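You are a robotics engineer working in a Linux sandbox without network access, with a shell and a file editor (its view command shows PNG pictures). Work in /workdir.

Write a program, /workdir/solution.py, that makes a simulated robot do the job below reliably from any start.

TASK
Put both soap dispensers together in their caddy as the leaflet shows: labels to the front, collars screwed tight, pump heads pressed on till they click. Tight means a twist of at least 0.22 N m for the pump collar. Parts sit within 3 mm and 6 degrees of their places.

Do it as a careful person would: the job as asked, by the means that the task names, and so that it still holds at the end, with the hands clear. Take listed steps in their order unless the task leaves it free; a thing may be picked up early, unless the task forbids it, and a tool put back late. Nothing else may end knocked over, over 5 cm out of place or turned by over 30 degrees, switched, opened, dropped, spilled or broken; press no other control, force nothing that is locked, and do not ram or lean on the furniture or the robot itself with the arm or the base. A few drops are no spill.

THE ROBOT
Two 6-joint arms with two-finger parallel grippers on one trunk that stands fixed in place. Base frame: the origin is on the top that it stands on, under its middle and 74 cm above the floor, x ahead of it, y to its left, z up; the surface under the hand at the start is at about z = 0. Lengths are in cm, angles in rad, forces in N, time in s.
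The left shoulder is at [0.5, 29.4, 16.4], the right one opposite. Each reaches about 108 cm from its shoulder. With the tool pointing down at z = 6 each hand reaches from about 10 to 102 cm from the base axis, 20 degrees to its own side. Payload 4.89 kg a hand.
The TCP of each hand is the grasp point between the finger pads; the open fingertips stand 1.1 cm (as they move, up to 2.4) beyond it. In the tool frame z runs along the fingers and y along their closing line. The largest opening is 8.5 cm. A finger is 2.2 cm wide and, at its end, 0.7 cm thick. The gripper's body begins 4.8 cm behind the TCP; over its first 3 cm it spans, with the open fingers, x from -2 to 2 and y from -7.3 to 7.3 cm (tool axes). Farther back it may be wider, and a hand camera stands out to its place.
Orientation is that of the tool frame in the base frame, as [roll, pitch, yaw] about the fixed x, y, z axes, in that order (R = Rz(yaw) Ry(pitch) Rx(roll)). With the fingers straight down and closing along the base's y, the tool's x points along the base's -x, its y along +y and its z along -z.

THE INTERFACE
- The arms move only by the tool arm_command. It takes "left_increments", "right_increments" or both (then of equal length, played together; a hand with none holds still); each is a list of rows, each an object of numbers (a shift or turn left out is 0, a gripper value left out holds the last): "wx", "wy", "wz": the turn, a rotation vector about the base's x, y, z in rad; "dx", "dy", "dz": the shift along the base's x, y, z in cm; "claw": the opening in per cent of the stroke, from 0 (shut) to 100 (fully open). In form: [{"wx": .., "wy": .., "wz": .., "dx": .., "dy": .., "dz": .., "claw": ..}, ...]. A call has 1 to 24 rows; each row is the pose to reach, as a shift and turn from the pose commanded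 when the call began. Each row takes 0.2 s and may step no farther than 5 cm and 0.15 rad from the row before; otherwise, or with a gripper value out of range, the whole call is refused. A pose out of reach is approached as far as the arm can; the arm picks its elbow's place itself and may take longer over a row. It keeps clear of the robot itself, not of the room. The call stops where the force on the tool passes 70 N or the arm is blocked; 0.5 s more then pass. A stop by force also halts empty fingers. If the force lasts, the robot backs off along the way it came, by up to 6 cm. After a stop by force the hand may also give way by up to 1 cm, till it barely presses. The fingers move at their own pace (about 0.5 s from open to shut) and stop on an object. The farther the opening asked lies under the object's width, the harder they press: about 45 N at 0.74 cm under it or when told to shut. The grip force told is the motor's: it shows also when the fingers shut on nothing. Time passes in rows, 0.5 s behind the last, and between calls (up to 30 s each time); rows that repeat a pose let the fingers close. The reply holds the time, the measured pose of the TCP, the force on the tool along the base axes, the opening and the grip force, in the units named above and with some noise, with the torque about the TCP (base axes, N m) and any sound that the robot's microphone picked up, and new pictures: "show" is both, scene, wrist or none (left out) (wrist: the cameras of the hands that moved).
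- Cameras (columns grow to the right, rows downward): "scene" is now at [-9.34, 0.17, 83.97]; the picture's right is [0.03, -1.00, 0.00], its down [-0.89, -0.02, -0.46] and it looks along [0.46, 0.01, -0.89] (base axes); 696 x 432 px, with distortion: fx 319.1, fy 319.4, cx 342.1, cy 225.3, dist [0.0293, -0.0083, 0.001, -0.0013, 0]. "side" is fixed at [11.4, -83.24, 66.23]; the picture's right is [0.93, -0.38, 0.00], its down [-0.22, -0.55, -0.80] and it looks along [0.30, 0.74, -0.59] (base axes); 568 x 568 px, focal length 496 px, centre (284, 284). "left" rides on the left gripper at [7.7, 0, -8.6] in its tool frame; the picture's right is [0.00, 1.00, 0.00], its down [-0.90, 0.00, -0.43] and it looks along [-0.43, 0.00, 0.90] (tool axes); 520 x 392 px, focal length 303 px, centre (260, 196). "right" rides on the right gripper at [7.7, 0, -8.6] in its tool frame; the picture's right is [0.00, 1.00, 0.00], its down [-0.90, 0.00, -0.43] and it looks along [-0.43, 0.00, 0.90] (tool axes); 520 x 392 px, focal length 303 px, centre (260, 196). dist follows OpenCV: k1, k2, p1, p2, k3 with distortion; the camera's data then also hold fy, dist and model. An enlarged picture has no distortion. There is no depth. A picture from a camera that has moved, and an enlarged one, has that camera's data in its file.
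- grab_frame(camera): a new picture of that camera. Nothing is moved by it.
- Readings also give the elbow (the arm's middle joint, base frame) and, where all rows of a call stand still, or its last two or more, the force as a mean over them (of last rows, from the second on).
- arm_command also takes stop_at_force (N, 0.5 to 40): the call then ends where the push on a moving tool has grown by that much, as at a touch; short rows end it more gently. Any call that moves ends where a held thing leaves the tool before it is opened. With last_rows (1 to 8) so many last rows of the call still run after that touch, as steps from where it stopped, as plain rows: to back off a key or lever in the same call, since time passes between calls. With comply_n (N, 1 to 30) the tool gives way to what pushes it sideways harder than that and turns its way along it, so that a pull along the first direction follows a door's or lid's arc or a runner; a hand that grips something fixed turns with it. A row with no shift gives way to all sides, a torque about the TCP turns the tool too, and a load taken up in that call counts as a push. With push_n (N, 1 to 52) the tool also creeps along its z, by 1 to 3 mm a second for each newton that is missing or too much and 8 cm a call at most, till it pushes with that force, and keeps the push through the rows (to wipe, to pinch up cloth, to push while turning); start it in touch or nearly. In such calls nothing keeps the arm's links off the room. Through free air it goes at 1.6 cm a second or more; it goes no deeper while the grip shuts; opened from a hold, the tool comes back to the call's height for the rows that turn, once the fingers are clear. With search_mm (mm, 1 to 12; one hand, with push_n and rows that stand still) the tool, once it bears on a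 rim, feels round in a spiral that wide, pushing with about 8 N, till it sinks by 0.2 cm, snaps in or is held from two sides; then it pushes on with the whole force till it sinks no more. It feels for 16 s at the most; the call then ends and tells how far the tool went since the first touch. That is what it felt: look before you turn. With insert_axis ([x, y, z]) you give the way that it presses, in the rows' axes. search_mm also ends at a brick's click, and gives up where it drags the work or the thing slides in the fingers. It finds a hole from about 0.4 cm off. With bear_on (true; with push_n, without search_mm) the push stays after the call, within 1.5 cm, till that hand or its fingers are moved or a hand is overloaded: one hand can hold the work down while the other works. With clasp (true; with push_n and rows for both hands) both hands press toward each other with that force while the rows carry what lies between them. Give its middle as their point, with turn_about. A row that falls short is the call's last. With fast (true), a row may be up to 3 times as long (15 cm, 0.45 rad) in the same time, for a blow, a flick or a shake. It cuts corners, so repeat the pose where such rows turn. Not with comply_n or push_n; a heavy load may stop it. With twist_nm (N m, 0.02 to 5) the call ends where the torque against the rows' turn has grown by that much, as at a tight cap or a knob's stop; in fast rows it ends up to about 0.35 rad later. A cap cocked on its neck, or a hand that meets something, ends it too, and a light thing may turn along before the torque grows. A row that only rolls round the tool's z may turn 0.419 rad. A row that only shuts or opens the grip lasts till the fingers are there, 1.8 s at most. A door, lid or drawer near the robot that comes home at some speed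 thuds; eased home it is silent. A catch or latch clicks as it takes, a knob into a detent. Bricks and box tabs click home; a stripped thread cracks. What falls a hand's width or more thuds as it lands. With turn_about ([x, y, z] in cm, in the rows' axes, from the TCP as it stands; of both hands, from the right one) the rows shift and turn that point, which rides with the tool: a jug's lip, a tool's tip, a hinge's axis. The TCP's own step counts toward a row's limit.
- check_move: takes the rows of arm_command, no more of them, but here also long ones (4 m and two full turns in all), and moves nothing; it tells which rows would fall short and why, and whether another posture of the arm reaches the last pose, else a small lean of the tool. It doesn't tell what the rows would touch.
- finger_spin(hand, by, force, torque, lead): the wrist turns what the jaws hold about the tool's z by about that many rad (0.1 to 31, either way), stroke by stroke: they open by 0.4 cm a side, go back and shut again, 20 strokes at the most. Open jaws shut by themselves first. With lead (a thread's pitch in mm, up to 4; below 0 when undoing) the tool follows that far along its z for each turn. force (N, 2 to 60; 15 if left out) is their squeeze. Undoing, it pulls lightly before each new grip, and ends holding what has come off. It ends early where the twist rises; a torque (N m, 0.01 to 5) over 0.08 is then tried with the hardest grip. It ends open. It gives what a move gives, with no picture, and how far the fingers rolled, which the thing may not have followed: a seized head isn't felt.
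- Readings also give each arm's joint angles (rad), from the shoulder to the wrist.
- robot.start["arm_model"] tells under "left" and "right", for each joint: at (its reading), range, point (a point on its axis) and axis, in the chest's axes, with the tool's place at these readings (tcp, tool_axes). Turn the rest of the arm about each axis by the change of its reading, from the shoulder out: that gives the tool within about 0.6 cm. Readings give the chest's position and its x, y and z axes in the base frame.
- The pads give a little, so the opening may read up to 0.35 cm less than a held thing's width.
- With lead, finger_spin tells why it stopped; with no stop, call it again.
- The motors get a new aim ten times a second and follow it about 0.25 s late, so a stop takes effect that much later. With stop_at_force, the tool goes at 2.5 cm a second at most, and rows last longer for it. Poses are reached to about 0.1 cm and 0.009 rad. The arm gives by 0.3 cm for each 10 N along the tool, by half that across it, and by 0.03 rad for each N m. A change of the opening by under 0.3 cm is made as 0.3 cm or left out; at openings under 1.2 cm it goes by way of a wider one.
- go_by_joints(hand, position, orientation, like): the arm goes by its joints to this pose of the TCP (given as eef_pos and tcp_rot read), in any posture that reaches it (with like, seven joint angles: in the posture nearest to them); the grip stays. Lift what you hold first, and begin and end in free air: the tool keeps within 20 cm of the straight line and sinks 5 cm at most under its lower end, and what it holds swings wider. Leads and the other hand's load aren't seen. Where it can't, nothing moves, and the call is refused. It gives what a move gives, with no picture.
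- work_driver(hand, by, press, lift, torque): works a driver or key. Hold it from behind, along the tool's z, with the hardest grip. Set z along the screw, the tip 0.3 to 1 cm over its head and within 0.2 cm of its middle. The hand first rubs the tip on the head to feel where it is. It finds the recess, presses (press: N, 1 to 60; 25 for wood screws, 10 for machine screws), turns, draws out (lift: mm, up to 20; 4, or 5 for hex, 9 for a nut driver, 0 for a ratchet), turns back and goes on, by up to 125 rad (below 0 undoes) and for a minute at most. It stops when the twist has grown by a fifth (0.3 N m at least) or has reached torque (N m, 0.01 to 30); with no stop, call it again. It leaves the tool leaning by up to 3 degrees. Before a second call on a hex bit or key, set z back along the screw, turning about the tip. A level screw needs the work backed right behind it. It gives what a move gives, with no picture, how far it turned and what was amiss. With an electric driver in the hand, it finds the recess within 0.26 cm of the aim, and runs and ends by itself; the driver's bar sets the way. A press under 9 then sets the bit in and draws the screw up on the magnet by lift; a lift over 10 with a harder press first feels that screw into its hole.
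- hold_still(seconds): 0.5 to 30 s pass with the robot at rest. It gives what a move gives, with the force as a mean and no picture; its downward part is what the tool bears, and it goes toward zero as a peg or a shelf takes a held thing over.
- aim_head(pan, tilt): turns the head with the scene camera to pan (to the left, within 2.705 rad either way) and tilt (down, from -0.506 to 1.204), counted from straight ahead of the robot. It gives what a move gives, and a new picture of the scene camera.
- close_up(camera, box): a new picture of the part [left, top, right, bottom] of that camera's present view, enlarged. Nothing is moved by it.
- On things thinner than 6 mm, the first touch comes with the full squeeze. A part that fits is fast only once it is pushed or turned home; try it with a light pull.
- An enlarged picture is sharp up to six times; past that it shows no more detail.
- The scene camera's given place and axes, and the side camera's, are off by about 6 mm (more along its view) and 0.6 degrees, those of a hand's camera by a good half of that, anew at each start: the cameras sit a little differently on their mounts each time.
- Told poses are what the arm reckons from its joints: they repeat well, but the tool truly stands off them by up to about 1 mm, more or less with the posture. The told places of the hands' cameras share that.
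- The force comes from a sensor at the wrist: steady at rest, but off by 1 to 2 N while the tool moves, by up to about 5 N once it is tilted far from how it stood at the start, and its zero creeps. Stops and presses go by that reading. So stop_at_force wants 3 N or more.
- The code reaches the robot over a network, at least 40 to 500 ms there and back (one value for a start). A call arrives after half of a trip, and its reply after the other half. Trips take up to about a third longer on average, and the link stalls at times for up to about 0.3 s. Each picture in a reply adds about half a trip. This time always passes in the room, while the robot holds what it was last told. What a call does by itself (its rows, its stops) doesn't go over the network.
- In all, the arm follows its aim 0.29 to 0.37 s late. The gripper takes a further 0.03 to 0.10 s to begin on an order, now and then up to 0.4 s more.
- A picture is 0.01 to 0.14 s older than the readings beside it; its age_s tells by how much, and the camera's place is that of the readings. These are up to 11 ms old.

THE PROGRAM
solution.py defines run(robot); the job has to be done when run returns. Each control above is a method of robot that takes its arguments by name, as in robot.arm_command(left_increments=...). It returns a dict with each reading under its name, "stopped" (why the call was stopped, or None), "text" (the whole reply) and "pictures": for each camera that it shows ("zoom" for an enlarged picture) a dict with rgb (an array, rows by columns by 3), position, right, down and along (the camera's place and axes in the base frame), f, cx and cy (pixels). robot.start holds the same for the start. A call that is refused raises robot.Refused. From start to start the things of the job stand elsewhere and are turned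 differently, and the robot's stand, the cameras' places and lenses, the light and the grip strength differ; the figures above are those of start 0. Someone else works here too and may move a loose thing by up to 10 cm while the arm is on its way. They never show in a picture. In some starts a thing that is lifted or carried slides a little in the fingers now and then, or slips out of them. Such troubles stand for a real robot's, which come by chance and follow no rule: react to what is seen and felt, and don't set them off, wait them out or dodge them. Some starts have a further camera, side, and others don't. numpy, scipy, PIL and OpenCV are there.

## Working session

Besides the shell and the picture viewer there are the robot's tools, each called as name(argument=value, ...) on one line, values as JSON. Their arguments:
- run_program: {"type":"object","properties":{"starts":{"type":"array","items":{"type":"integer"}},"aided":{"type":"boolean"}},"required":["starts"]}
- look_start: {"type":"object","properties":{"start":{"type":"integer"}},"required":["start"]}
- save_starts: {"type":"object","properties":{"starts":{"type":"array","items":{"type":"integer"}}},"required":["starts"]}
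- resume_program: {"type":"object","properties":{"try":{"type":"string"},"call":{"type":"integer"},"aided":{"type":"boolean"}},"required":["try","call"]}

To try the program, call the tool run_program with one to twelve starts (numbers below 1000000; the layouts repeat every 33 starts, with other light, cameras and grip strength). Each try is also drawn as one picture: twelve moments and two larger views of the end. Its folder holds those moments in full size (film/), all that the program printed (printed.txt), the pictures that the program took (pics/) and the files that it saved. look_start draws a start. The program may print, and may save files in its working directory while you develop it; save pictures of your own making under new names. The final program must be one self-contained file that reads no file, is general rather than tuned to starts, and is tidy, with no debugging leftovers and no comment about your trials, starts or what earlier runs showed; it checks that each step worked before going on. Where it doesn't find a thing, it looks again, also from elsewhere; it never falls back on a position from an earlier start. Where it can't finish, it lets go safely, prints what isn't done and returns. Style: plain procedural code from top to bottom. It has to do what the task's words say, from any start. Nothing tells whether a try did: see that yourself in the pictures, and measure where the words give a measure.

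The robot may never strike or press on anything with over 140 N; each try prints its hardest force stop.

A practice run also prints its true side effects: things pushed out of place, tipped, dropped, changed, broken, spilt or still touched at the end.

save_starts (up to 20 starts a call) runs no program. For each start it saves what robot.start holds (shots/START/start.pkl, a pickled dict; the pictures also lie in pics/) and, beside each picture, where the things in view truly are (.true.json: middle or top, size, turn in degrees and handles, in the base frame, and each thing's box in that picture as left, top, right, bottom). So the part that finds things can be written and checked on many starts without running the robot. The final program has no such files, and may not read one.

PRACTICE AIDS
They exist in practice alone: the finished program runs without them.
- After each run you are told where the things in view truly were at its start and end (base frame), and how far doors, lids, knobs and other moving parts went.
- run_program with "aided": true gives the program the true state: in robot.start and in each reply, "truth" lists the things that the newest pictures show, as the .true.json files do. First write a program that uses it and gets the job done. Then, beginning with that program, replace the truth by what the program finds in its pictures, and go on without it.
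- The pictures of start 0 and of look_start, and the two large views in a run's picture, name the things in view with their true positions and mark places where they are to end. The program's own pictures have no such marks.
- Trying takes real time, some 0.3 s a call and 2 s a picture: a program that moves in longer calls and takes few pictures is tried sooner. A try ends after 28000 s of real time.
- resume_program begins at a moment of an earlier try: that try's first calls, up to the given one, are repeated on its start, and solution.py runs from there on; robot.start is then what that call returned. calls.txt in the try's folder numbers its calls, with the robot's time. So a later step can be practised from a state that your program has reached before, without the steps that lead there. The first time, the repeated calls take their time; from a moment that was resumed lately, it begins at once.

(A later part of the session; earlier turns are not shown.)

```bash
cd /workdir && cat src/d_arms.py src/e_moves.py
```

```text
# ---------------------------------------------------------------- the arms and the room they need
# The robot is taken as balls: rows of x, y, z and radius.

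TURNING = [0, 1, 3, 4, 5, 6]
DOWNWARD = turned(Y, 180)
SNUG, ROOMY = 0.08, 2.0


def tool_pose(hand):
    return frame(S.reply[hand + '_eef_pos'], Rotation.from_euler('xyz', S.reply[hand + '_tcp_rot']).as_rotvec())


def joints_of(hand):
    return np.array(S.reply[hand + '_joint angles'])[TURNING]


def gap_of(hand):
    return S.reply[hand + '_finger_gap']


def other_hand(hand):
    return HANDS[hand == 'left']


def beads(start, end, radius):
    count = int(np.linalg.norm(np.subtract(end, start)) / radius) + 2
    return np.c_[np.linspace(start, end, count), np.full(count, radius)]


def make_arm(hand):
    start, model = S.robot.start, S.robot.start['arm_model'][hand]
    chest = frame_from_axes(start['chest position'], start['chest axes'])
    tool = chest @ frame_from_axes(model['tcp'], model['tool_axes'])
    points, axes = apply(chest, np.array(model['point'])[TURNING]), unit(np.array(model['axis'])[TURNING] @ chest[:3, :3].T)
    twists = np.zeros((6, 4, 4))
    twists[:, :3, :3], twists[:, :3, 3] = np.cross(np.eye(3), axes[:, None]), np.cross(points, axes)
    base, shoulder, elbow, wrist, knee, heel = points
    side = unit(shoulder - base)
    parts = [beads(base + 4 * side, shoulder + 2 * side, 6.3),
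             np.r_[beads(shoulder, elbow + 13 * side, 5.5), beads(elbow + 2 * side, elbow + 14 * side, 5.8)],
             beads(elbow, wrist, 4.3), beads(wrist - 2 * side, knee, 4.6), beads(knee, heel, 5.0)]
    limits = np.array(model['range'])[TURNING] + (0.1, -0.1)
    limits[2, 0], limits[4] = 0.3, (0.4, np.pi - 0.4)
    return SimpleNamespace(at=np.array(model['at'])[TURNING], limits=limits, points=points, axes=axes, twists=twists, tool=tool,
                           balls=np.vstack(parts), link=np.repeat(range(5), [len(part) for part in parts]))


def link_poses(arm, joints):
    """For each posture, how each link has moved from the model's posture."""
    turn = (np.atleast_2d(joints) - arm.at).T[..., None, None]
    twists = arm.twists[:, None]
    steps = np.eye(4) + np.sin(turn) * twists + (1 - np.cos(turn)) * (twists @ twists)
    return np.stack(list(itertools.accumulate(steps, np.matmul)), 1)


def carried_by(poses, points):
    return (poses[..., :3, :3] @ points[..., :3, None])[..., 0] + poses[..., :3, 3]


def postures(hand, poses):
    """Joint angles for each of the tool poses, elbow up as at the start, and whether they reach it."""
    arm = S.arms[hand]
    joints = np.tile(arm.at, (len(poses), 1))
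    for _ in range(30):
        links = link_poses(arm, joints)
        tools = links[:, 5] @ arm.tool
        turn = Rotation.from_matrix(poses[:, :3, :3] @ tools[:, :3, :3].swapaxes(1, 2)).as_rotvec()
        error = np.c_[poses[:, :3, 3] - tools[:, :3, 3], 20 * turn]
        if np.abs(error).max() < 0.005:
            break
        axes = (links[..., :3, :3] @ arm.axes[..., None])[..., 0]
        J = np.dstack([np.cross(axes, tools[:, None, :3, 3] - carried_by(links, arm.points)), 20 * axes])
        step = np.linalg.solve(J @ J.swapaxes(1, 2) + 0.5 * np.eye(6), J @ error[..., None])[..., 0]
        joints += step / np.maximum(1, 2.5 * np.abs(step).max(1, keepdims=True))
        joints[:, :5] = joints[:, :5].clip(*arm.limits[:5].T)
    joints[:, 5] = (joints[:, 5] + np.pi) % (2 * np.pi) - np.pi
    return joints, (np.abs(error).max(1) < 0.05) & (np.abs(joints[:, 5]) < arm.limits[5, 1])


@functools.lru_cache(None)
def gripper_balls(gap):
    tip, y = fingertip(gap), gap / 2
    finger = [beads((x, y + 0.35, tip - 0.35), (x, y + 0.35, tip - 3.4), 0.35)[::2] for x in (-0.75, -0.25, 0.25, 0.75)]
    finger += [beads((x, y + 0.95, tip - 0.95), (x, y + 0.95, tip - 3.4), 0.4)[::2] for x in (-0.4, 0.4)]
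    finger += [beads((x, y + 1.3, tip - 4.8), (x, y + 2.2, tip - 4.8), 1.15) for x in (-0.8, 0.8)]
    finger += [beads((x, y + 2.4, tip - 5.8), (x, 5.7, -8.5), 1.5) for x in (-0.6, 0.6)]
    finger = np.vstack(finger)
    palm = [beads((x, -2.2, -5.5), (x, 2.2, -5.5), 0.8)[::2] for x in (-1.3, 0, 1.3)] + [beads((0, -2.2, -8), (0, 2.2, -8), 2.5)]
    body = [beads((0, 0, -12.5), (0, 0, -21), 4.3), [(-4.4, 0, -10.5, 2.6), (5, 0, -11, 2.3), (8.4, 0, -10.2, 2.9)]]
    return np.vstack([finger, finger * (1, -1, 1, 1), *palm, *body])


def tool_balls(hand, gap):
    """The gripper and what it holds, in the tool frame."""
    balls = gripper_balls(round(gap, 1))
    if S.held and S.held.hand == hand:
        points = S.held.shape.point[::len(S.held.shape.point) // 70 + 1]
        balls = np.r_[balls, np.c_[apply(S.held.grip, points), np.zeros(len(points))]]
    return balls


def room_among(things, centres, radii, reach=ROOMY + 1):
    """How far each ball is from the nearest of the things, up to the reach."""
    shape = centres.shape[:-1]
    centres, radii = centres.reshape(-1, 3), np.broadcast_to(radii, shape).ravel()
    room = np.full(len(centres), reach)
    for thing in things:
        corners = apply(thing.pose, thing.shape.corners)
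        outside = np.maximum(corners.min(0) - centres, centres - corners.max(0)).clip(0)
        distance = np.sqrt(np.einsum('ij,ij->i', outside, outside))
        near = np.flatnonzero(distance - radii < reach)
        if len(near):
            depth = depth_in(thing, centres[near])
            room[near] = np.minimum(room[near], np.where(distance[near] > 0, np.maximum(depth, distance[near]), depth) - radii[near])
    return room.reshape(shape)


def room_between(centres, radii, other_centres, other_radii):
    squares = ((centres ** 2).sum(-1)[..., None] + (other_centres ** 2).sum(-1)[..., None, :]
               - 2 * centres @ other_centres.swapaxes(-1, -2))
    return (np.sqrt(squares.clip(0)) - other_radii).min(-1) - radii


def arm_centres(hand, joints):
    arm = S.arms[hand]
    return carried_by(link_poses(arm, joints)[:, arm.link], arm.balls)


def tool_room(poses, gap, things, floor=0):
    """For each tool pose, how far the gripper is from the things and the floor."""
    balls = gripper_balls(round(gap, 1))
    centres = carried_by(poses[:, None], balls)
    return np.minimum(room_among(things, centres, balls[:, 3]), centres[..., 2] - balls[:, 3] - floor).min(1)


def room_at(hand, poses, joints, gap, things, both_arms=False):
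    """For each tool pose and each ball of that arm: its distance from the things, the bench top and the rest of the robot."""
    arm, balls = S.arms[hand], tool_balls(hand, gap)
    centres = np.hstack([arm_centres(hand, joints), carried_by(poses[:, None], balls)])
    radii, link = np.r_[arm.balls[:, 3], balls[:, 3]], np.r_[arm.link, np.full(len(balls), 5)]
    room = np.minimum(room_among([thing for thing in things if thing.kind != 'arm base'], centres, radii), centres[..., 2] - radii)
    room[:, link > 1] = np.minimum(room[:, link > 1], room_among(of_kind('arm base'), centres[:, link > 1], radii[link > 1]))
    for far, near in ((link > 2, link < 2), (link == 5, link == 2)):
        room[:, far] = np.minimum(room[:, far], room_between(centres[:, far], radii[far], centres[:, near], radii[near]))
    if both_arms:
        other = other_hand(hand)
        hand_balls = tool_balls(other, gap_of(other))
        other_centres = np.r_[arm_centres(other, joints_of(other))[0], apply(tool_pose(other), hand_balls[:, :3])]
        room = np.minimum(room, room_between(centres, radii, other_centres, np.r_[S.arms[other].balls[:, 3], hand_balls[:, 3]]) - 1.5)
    return room


def effort(hand, poses, gap, things):
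    """For each tool pose, how far, cramped and awkward it is for that arm; infinite where it can't be taken."""
    poses = np.reshape(poses, (-1, 4, 4))
    cost = np.full(len(poses), np.inf)
    if len(poses):
        joints, reached = postures(hand, poses)
        poses, joints, arm = poses[reached], joints[reached], S.arms[hand]
        room = room_at(hand, poses, joints, gap, things)
        way = np.abs(joints - joints_of(hand)) @ (0.6, 0.2, 0.2, 0.2, 0.2, 0.15)
        cramped = (ROOMY - room[:, :len(arm.balls)].min(1, initial=ROOMY))
        awkward = (np.abs(joints[:, [0, 4, 5]] - (0, np.pi / 2, 0)) - (0.7, 0.6, 2.2)).clip(0) @ (4, 2, 2)
        cost[reached] = np.where(room.min(1, initial=ROOMY) > SNUG, way + cramped + awkward, np.inf)
    return cost


def straight(start, goal, step=4.4, angle=0.135):
    """Poses along the straight way, no farther apart than that."""
    shift, turn = goal[:3, 3] - start[:3, 3], turn_of(goal @ inverse(start))
    count = int(max(np.linalg.norm(shift) / step, np.linalg.norm(turn) / angle)) + 1
    return [nudged(start, shift * k / count, turn * k / count, start[:3, 3]) for k in range(1, count + 1)]


def swing(hand, start, goal):
    """Poses along the way on which the joints turn evenly from one posture to the other."""
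    arm = S.arms[hand]
    fine = link_poses(arm, np.linspace(start, goal, 300))[:, 5] @ arm.tool
    shifts = np.linalg.norm(np.diff(fine[:, :3, 3], axis=0), axis=1)
    turns = Rotation.from_matrix(fine[1:, :3, :3] @ fine[:-1, :3, :3].swapaxes(1, 2)).magnitude()
    run = np.cumsum(np.maximum(shifts / 4.1, turns / 0.125))
    count = int(run[-1]) + 1
    return list(fine[1:][np.searchsorted(run, np.arange(1, count + 1) / count * run[-1] - 1e-9)])


def raised(pose, balls, level):
    """The pose, lifted if need be till the balls are above the level."""
    return frame(Z * max(0, level - (apply(pose, balls[:, :3])[:, 2] - balls[:, 3]).min())) @ pose


def route(hand, goal, gap):
    """Tool poses that lead to the goal clear of everything: up, across and down. None if there is no such way."""
    start, balls, things = tool_pose(hand), tool_balls(hand, gap), all_but(S.held)
    middle = frame((40, 22 if hand == 'left' else -22, 42)) @ DOWNWARD
    levels = ([0] if gap_between(start, goal) < 5 else []) + [19, 27, 35, 10]
    for level, via in [(level, []) for level in levels] + [(level, [middle]) for level in (19, 30, 10)]:
        stations = np.array([raised(start, balls, level), *via, raised(goal, balls, level)])
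        joints = postures(hand, stations)[0]
        poses = [start] + (straight(start, stations[0]) if gap_between(start, stations[0]) > 0.1 else [])
        for here, there in zip(joints, joints[1:]):
            poses += swing(hand, here, there)
        poses = np.array(poses + straight(poses[-1], goal))
        joints, reached = postures(hand, poses)
        room = room_at(hand, poses, joints, gap, things, both_arms=True)
        wanted = np.minimum(ROOMY, np.minimum(room[0], room[-1])) - 0.3
        if reached[3:].all() and room[-1].min() > 0 and (room > wanted).all() and np.abs(np.diff(joints, axis=0)).max() < 0.8:
            return list(poses[1:])
    return None


# ---------------------------------------------------------------- moving and looking

WIDEST = 8.5


class Setback(Exception):
    """A step didn't work."""


def note(reply):
    """Takes in the robot's reply, and notices when the held part is gone."""
    S.reply = reply
    S.clicked |= 'heard: snap' in reply['text']
    part = S.held
    if part:
        part.pose = tool_pose(part.hand) @ part.grip
        if gap_of(part.hand) < part.gap - 0.25:
            S.held, S.things, S.outdated = None, all_but(part), True
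            raise Setback(f'the {part.kind} slipped out of the fingers')


def play(hand, poses, gap=None, **options):
    """Leads the tool through the poses. False if it was stopped."""
    for first in range(0, len(poses), 20):
        now = tool_pose(hand)
        if gap_between(now, poses[first]) > 4.95 or np.linalg.norm(turn_of(poses[first] @ inverse(now))) > 0.149:
            return False
        rows = [dict(zip(('dx', 'dy', 'dz', 'wx', 'wy', 'wz'), np.r_[(pose - now)[:3, 3], turn_of(pose @ inverse(now))].tolist()))
                for pose in poses[first:first + 20]]
        if gap is not None:
            rows[0]['claw'] = gap / WIDEST * 100
        note(S.robot.arm_command(**{hand + '_increments': rows}, **options))
        if S.reply['stopped']:
            return False
    return True


def set_gap(hand, gap):
    play(hand, [tool_pose(hand)], max(gap, 0))


def glide(hand, goal, step=4.4):
    """Goes straight through free air."""
    if not play(hand, straight(tool_pose(hand), goal, step)) or gap_between(tool_pose(hand), goal) > 0.7:
        raise Setback(f'the {hand} arm was held up')


def rise(hand, height):
    glide(hand, frame(height * Z) @ tool_pose(hand), 2.5)


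def feel(hand, start, goal, force, step):
    """Goes from the start, where the tool nearly is, toward the goal, till the push has grown by the force."""
    return play(hand, [start, *straight(start, goal, step)], stop_at_force=force)


def follow(hand, goal, gap):
    """Takes the tool to the goal and the empty fingers to the gap. False if there is no clear way."""
    holding = S.held and S.held.hand == hand
    poses = route(hand, goal, gap_of(hand) if holding else gap)
    if poses is None:
        return False
    if not play(hand, poses, None if holding else gap) or gap_between(tool_pose(hand), goal) > 1:
        raise Setback(f'the {hand} arm was held up on its way')
    return True


def park(hand):
    """Takes the hand out of the way, as far to its own side as it can go."""
    side = 1 if hand == 'left' else -1
    poses = [frame((x, side * y, z)) @ DOWNWARD for x, y, z in ((42, 48, 42), (48, 38, 44), (54, 28, 46), (54, 20, 48))]
    for pose, cost in zip(poses, effort(hand, poses, WIDEST, all_but(S.held))):
        if gap_between(tool_pose(hand), pose) < 1.5 or (np.isfinite(cost) and follow(hand, pose, WIDEST)):
            return


def travel(hand, goal, gap=WIDEST):
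    park(other_hand(hand))
    S.busy = hand
    return follow(hand, goal, gap)


def reach_one(hands, poses, gap=WIDEST, penalties=0):
    """Takes one of the hands to the handiest of the poses, and gives that hand and the pose's index."""
    costs = np.array([effort(hand, poses, gap, all_but(S.held)) + penalties + 0.5 * (hand != S.busy) for hand in hands])
    for which, index in zip(*np.unravel_index(np.argsort(costs, None)[:6], costs.shape)):
        if np.isfinite(costs[which, index]) and travel(hands[which], poses[index], gap):
            return hands[which], index
    raise Setback('no clear way was found')


def camera_at(hand, eye, target, down):
    """The tool pose that has the camera at the eye, looking at the target with the picture's down toward that side."""
    along = unit(np.subtract(target, eye))
    right = unit(np.cross(down, along))
    return frame_from_axes(eye, [right, np.cross(along, right), along]) @ inverse(S.mount[hand])


def look(hand, point=None, size=None):
    """A view from the hand's camera: all of it, or so many cm round the point, enlarged."""
    if point is None:
        return make_view(hand, S.robot.grab_frame(camera=hand)['pictures'][hand], gap_of(hand))
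    lens = S.robot.start['pictures'][hand]
    whole = np.array(lens['rgb'].shape[1::-1])
    local = apply(inverse(tool_pose(hand) @ S.mount[hand] @ S.correction[hand]), point)
    half = whole / 2 * np.clip(size * lens['f'] / local[2] / whole[1], 0.2, 1)
    centre = (local[:2] / local[2] * lens['f'] + (lens['cx'], lens['cy'])).clip(half, whole - half)
    box = [int(round(bound)) for bound in (*(centre - half), *(centre + half))]
    return make_view(hand, S.robot.close_up(camera=hand, box=box)['pictures']['zoom'], gap_of(hand))
```

```bash
cd /workdir && cat src/f_survey.py src/g_handle.py
```

```text
# ---------------------------------------------------------------- surveying the bench

LOOKOUTS = {'left': [((48, 22), (34, 42)), ((31, 15), (25, 30)), ((38, 4), (36, 6)), ((42, 46), (42, 48))],
            'right': [((32, -12), (32, -12)), ((42, -27), (39, -27)), ((42, -44), (42, -44))]}
FURTHER_LOOKOUTS = {'left': [((26, 8), (14, 14)), ((36, 52), (20, 58)), ((56, 36), (58, 40))],
                    'right': [((26, -14), (14, -16)), ((52, -34), (56, -34))]}
STOCK = {'green bottle': 1, 'amber bottle': 1, 'insert': 2, 'head': 2, 'collar': 2, 'seal': 2, 'sleeve': 2}


def is_fitted(thing):
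    return any(thing is part for part in fitted_parts())


def loose(*kinds):
    return [thing for thing in of_kind(*kinds) if not is_fitted(thing) and thing is not S.held]


def overview(hand):
    """Wide views of the hand's side of the bench; with each further search they are more, and from other places."""
    views = []
    offset = 4 * min(S.searches, 1) * np.array([np.cos(2.4 * S.searches), np.sin(2.4 * S.searches)])
    for eye, target in LOOKOUTS[hand] + (FURTHER_LOOKOUTS[hand] if S.fruitless else []):
        pose = camera_at(hand, (*(eye + offset), 46), (*target, 0), X)
        if np.isfinite(effort(hand, pose, WIDEST, all_but(S.held))[0]) and travel(hand, pose):
            views.append(look(hand))
    return views


def fitted_parts():
    return [part for stack in S.stacks.values() for part in stack.values()]


def move_caddy(pose):
    """What is fitted in the caddy moves with it."""
    caddy = of_kind('caddy')[0]
    for part in fitted_parts():
        part.pose = pose @ inverse(caddy.pose) @ part.pose
    caddy.pose = pose


def place_fixture(kind, views):
    """Finds a piece of furniture, or finds it again. True if it shows."""
    known = next(iter(of_kind(kind)), None)
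    others, found = all_but(known, *of_kind('unknown')), []
    if known:
        found.append(make_thing(kind, known.pose))
        seen_in = sights(middle_of(known), known.shape.radius + 1.5, views, others)
        fit(found[0], seen_in, LEVEL, 0.2)
        refit(found[0], seen_in, (1.5, 1.5, 0), LEVEL)
    if not known or found[0].score < 0.25:
        found.append(find_fixture(kind, views, [thing for thing in others if not is_fitted(thing)]))
    best = max(found, key=lambda thing: thing.score)
    if not known and (best.score > 0.2 or kind == 'basket'):
        S.things.append(best)
    elif best.score > 0.2:
        if kind == 'caddy':
            move_caddy(best.pose)
        known.pose = best.pose
    return best.score > 0.2


def calibrate(hand):
    """Measures the hand camera's place on the caddy, seen from above at several wrist angles."""
    for caddy in of_kind('caddy'):
        above, views = frame(caddy.pose[:3, 3]), []
        for y, z, yaw in ((0, 32, 0), (-9 if hand == 'right' or above[1, 3] > 6 else 9, 26, 0), (0, 22, 0), (0, 22, 90), (0, 22, -90)):
            if travel(hand, above @ frame((0, y, z)) @ turned(Z, yaw) @ DOWNWARD):
                views.append(look(hand, middle_of(caddy), 20))
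        before, others = S.correction[hand], all_but(caddy, *of_kind('unknown'))
        if len(views) > 3 and fit_mount(hand, caddy, sights(middle_of(caddy), 11, views, others)) > 0.25:
            S.calibrated.add(hand)
        else:
            S.correction[hand] = before


def survey():
    """Looks over the whole bench and finds the furniture and the loose parts anew."""
    S.things = all_but(*loose(*STOCK), *of_kind('unknown'))
    cautious = not of_kind('leaflet') or (len(of_kind(*POCKETS)) < 2 and not S.fruitless)
    unknown = [make_thing('unknown', np.eye(4))] * cautious
    views = []
    for hand in HANDS:
        S.things += unknown
        views += overview(hand)
        if hand not in S.calibrated:
            place_fixture('caddy', views)
            calibrate(hand)
        S.things = all_but(*unknown)
    for kind in FIXTURES:
        place_fixture(kind, views)
    S.searches += 1
    if len(S.calibrated) < 2 or not of_kind('leaflet') or not of_kind('pump board'):
        S.fruitless = True
        S.things += unknown
        raise Setback('the caddy, the pump board or the leaflet was not found')
    S.spares, S.views, S.outdated = [], views, False
    for kind, total in STOCK.items():
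        count = total - len(of_kind(kind))
        found = [thing for thing in find_parts(kind, views, count) if thing.score > 0.13] if count else []
        S.things += found[:count]
        S.spares += found[count:count + 2]


def next_part(kind, near):
    """The loose part of that kind to go for: one that lies at the given place, or else the one that was seen best."""
    for _ in range(4):
        spares = [thing for thing in S.spares if thing.kind == kind]
        if spares and not loose(kind):
            S.things.append(spares[0])
            S.spares = [thing for thing in S.spares if thing is not spares[0]]
        if loose(kind) and not S.outdated:
            S.fruitless = False
            return max(loose(kind), key=lambda part: part.score - 0.2 * len(part.tried) + (gap_between(part.pose, near) < 4))
        survey()
        S.fruitless = True
    raise Setback(f'no {kind} was found')


# ---------------------------------------------------------------- picking up and setting down

def holding(width, height, bite, squeeze, spins):
    """width: between the pads. height: where they pinch the part. bite: how far the fingertips reach past that.
    squeeze: how far under the width they are told to close. spins: the angles about its axis at which it can be held."""
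    return SimpleNamespace(width=width, height=height, bite=bite, squeeze=squeeze, spins=spins)


ALL_ROUND = range(0, 360, 15)
HOLDS = {'amber bottle': holding(5.4, 7.0, 1.5, 1.0, range(0, 360, 90)), 'green bottle': holding(5.4, 7.0, 1.5, 1.0, range(0, 360, 90)),
         'seal': holding(2.78, 0.71, 0.3, 0.55, ALL_ROUND), 'insert': holding(0.77, 11.8, 1.25, 0.77, ALL_ROUND),
         'collar': holding(3.5, 1.0, 0.7, 0.7, ALL_ROUND), 'sleeve': holding(1.5, 0.6, 0.35, 0.6, ALL_ROUND),
         'head': holding(2.6, 1.6, 0.75, 1.0, (0, 180, 25, -25, 155, 205))}


def recognise(part, views):
    """Finds the part's pose in close views. If it isn't there, it is struck off."""
    lowest, believed = lowest_of(part), part.score > 0.25
    settle(part, sights_of(part, views), 0.3)
    if part.score < 0.4 or tilt_of(part.pose) > 1:
        reach = 3.5 if part.kind in POCKETS else 1.2
        rival = identify(part.kind, middle_of(part), views, TILTS[part.kind], reach, all_but(part), lowest if lowest > 5 else None)
        if rival.score > part.score + 0.05:
            part.pose, part.score = rival.pose, rival.score
    if part.score < 0.22:
        S.things = all_but(part)
        S.outdated |= believed
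        raise Setback(f'the {part.kind} is not where it was seen')


def face_label(bottle, views):
    """Turns the bottle's frame so that its front is the side most likely to bear the label. True if that side is certain."""
    signs = label_signs(bottle, views)
    bottle.pose = bottle.pose @ turned(Z, 90 * np.argmax(signs + (0.1, 0, 0, 0)))
    return signs.max() > 0.8 or np.sort(signs)[-2] < -0.8


def inspect(bottle):
    """Looks at the bottle from two or three sides, for its pose and its label."""
    views = []
    for count in (1, 2, 3):
        middle = middle_of(bottle)
        ways = [turned(Z, heading)[:3, :3] @ turned(Y, slope)[:3, 2] for heading in range(0, 360, 30) for slope in (25, 40)]
        unseen = [(bottle.pose @ turned(Z, 90 * side))[:3, 0] for side in np.flatnonzero(np.abs(label_signs(bottle, S.views + views)) < 0.8)]
        gains = [sum(way @ normal > 0.35 for normal in unseen)
                 + min([angle_between(way, eye_pose(view)[:3, 3] - middle) for view in views] + [45]) / 10 for way in ways]
        poses = [camera_at('left', middle + 33 * way, middle, down) for way in ways for down in (X, Y, -Y, -X)]
        hand, _ = reach_one(HANDS, poses, penalties=-np.repeat(gains, 4))
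        views.append(look(hand, middle, 22))
        if count > 1:
            recognise(bottle, views)
            if face_label(bottle, views):
                break
    return views


def grips_on(part, leans):
    """Tool poses that hold the part, each with its lean from the part's axis."""
    hold, pose, grips = HOLDS[part.kind], part.pose, []
    if hold.spins is ALL_ROUND and 1 < tilt_of(pose) < 179:
        pose = pose @ turned(Z, np.degrees(np.arctan2(pose[2, 1], pose[2, 0])))
    tip, pinch = fingertip(hold.width), apply(pose, hold.height * Z)
    for spin, lean in itertools.product(hold.spins, leans):
        tool = pose @ frame(hold.height * Z) @ turned(Z, spin) @ turned(Y, lean) @ DOWNWARD @ frame((hold.bite - tip) * Z)
        for lift in (0, 0.2, 0.4, 0.6) if lean and part.kind not in POCKETS else [0]:
            lifted = frame(lift * unit(Z - tool[2, 1] * tool[:3, 1])) @ tool
            x, _, z = apply(inverse(lifted), pinch)
            if tool[2, 2] < -0.35 and z < tip - 0.15 and abs(x) + z < tip + 0.45:
                grips.append((lifted, lean, lift))
    return grips


def plan_grasps(part, seat):
    """Ways to take the part, the best first: along its axis if that can be done and suits its seat, else at a lean."""
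    hold = HOLDS[part.kind]
    stand_off = 9 if part.kind in POCKETS else 6
    others = all_but(part)
    for leans in ([0], range(-135, 136, 15)):
        plans = []
        for play_room in (2.0, 1.0) if part.kind in POCKETS else (1.4, 0.7):
            gap, grips = hold.width + play_room, grips_on(part, leans)
            if not grips:
                continue
            tools, lean, lift = map(np.array, zip(*grips))
            free = (tool_room(tools, gap, S.things) > SNUG) & (tool_room(tools, hold.width, others) > SNUG)
            tools, lean, lift = tools[free], lean[free], lift[free]
            if not free.any():
                continue
            hovers = tools @ frame(-stand_off * Z)
            neighbours = tool_room(tools, gap, [thing for thing in others if 'board' not in thing.kind], floor=-9)
            slope = np.degrees(np.arccos(-tools[:, 2, 2].clip(-1, 1)))
            cost = 2 * (1.2 - neighbours).clip(0) + 2 * lift - play_room + (slope / 30) ** 2 + (lean / 30) ** 2
            for tried in part.tried:
                cost += 3 * (np.abs(tools[:, :3, 1] @ tried[:3, 1]) > 0.9)
            for hand in HANDS:
                total = cost + (effort(hand, tools, gap, others) + effort(hand, hovers, gap, S.things)) / 2 + 0.5 * (hand != S.busy)
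                if len(leans) == 1 and hold.spins is not ALL_ROUND:
                    total += effort(hand, seat @ inverse(part.pose) @ tools, gap, others) / 2
                plans += [SimpleNamespace(cost=total[i], hand=hand, tool=tools[i], hover=hovers[i], gap=gap, direct=len(leans) == 1)
                          for i in np.flatnonzero(np.isfinite(total))]
        if plans:
            return sorted(plans, key=lambda plan: plan.cost)
    part.tried.append(np.eye(4))
    raise Setback(f'the {part.kind} cannot be reached')


def take_hold(hand, part):
    """Closes the fingers on the part and checks that they have it."""
    hold = HOLDS[part.kind]
    set_gap(hand, hold.width - hold.squeeze)
    if abs(gap_of(hand) - hold.width + 0.1) > 0.3:
        raise Setback(f'the fingers missed the {part.kind}')
    part.hand, part.gap, part.grip = hand, gap_of(hand), inverse(tool_pose(hand)) @ part.pose
    S.held = part


def grasp(part, seat):
    """Looks closely and takes hold of the part. True if the grip will do for putting it on its seat."""
    views = inspect(part) if part.kind in POCKETS else []
    for count in range(4):
        plans = plan_grasps(part, seat)
        plan, here = plans[0], tool_pose(plans[0].hand)
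        if count and gap_between(here, plan.hover) < 3 and np.linalg.norm(turn_of(here @ inverse(plan.hover))) < 0.4:
            break
        plan = next((plan for plan in plans[:8] if travel(plan.hand, plan.hover, plan.gap)), None)
        if plan is None:
            raise Setback(f'no clear way to the {part.kind} was found')
        views.append(look(plan.hand, middle_of(part), 2 * part.shape.radius + 3.5))
        if part.kind in POCKETS and score_of(part, sights_of(part, views[-1:])) < 0.15:
            views = views[-1:]
        recognise(part, views)
        if part.kind in POCKETS:
            face_label(part, views)
    else:
        raise Setback(f'the pose of the {part.kind} stays unclear')
    hand = plan.hand
    part.tried.append(plan.tool)
    play(hand, straight(tool_pose(hand), plan.hover), plan.gap)
    feel(hand, plan.hover, plan.tool, 8, 0.5)
    if gap_between(tool_pose(hand), plan.tool) > 0.25:
        raise Setback(f'the fingers met something on their way to the {part.kind}')
    take_hold(hand, part)
    part.tried = []
    return plan.direct or part.kind == 'insert'


def check_grip():
    """Looks at the held part: it may have slid or turned between the pads."""
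    part, hand = S.held, S.held.hand
    view = look(hand, middle_of(part), 2 * part.shape.radius + 3)
    tool, slide = view.fingers.pose, min(2.5, part.shape.radius)
    give = np.array([0.02 if part.kind in POCKETS else 0.08, 0.05, 0.05, 0.001, 0.004, 0.03 if part.kind == 'head' else 0.001])
    part.pose = tool @ part.grip
    seen_in = sights_of(part, [view], slide)
    fit(part, seen_in, give, 0.1, tool[:3, :3])
    refit(part, seen_in, (0, 0, slide), give * (1, 1, 3, 1, 1, 1), tool[:3, :3])
    refit(part, seen_in, (slide / 2, 0, slide), (0.5, 0.05, 0.5, 0.002, 0.1, give[5]), tool[:3, :3])
    part.grip = inverse(tool) @ part.pose
    part.pose = tool_pose(hand) @ part.grip


def let_go(hand):
    S.held = None
    set_gap(hand, min(gap_of(hand) + 1.2, WIDEST))


def free_spots(count):
    """Open places on the bare bench top, handy to both arms and to the caddy."""
    spots = grid(np.arange(18, 50, 3), np.arange(-30, 46, 3), [0.5])
    room = room_among(all_but(S.held), spots, 0, 8.0)
    from_bases = np.min([np.hypot(*(spots - arm.points[0]).T[:2]) for arm in S.arms.values()], axis=0)
    cost = np.hypot(*(spots - middle_of(of_kind('caddy')[0])).T[:2]) / 10 - room + (36 - from_bases).clip(0)
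    best = [i for i in np.argsort(cost) if room[i] > 0.6 * S.held.shape.radius + 1.5]
    return spots[best[:count]] - 0.5 * Z


def set_down():
    """Puts the held part on a free place, as near to upright as the hand can turn it."""
    part, hand = S.held, S.held.hand
    check_grip()
    axis = part.grip[:3, 2]
    upright = np.degrees(np.arctan2(-axis[0], -axis[2])) if part.kind != 'insert' else 0
    balls, goals, costs = gripper_balls(round(part.gap, 1)), [], []
    for spot, heading, most in itertools.product(free_spots(14), range(0, 360, 30), (70, 55, 40)):
        lean = np.clip(upright, -most, most)
        if most == 70 or lean != upright:
            turn = turned(Z, heading) @ turned(Y, lean) @ DOWNWARD
            goal = resting(part.shape, turn @ part.grip, spot, 0) @ inverse(part.grip)
            goals.append(raised(goal, balls, 0.2))
            costs.append(abs(upright - lean) / 5 + len(goals) / 100)
    costs = np.array(costs) + effort(hand, np.array([frame(0.3 * Z) @ goal for goal in goals]), part.gap + 1.2, all_but(part))
    _, index = reach_one([hand], [frame(4 * Z) @ goal for goal in goals], part.gap, costs)
    feel(hand, frame(4 * Z) @ goals[index], frame(-0.1 * Z) @ goals[index], 4, 0.25)
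    let_go(hand)
    glide(hand, tool_pose(hand) @ frame(-6 * Z), 2.5)
```

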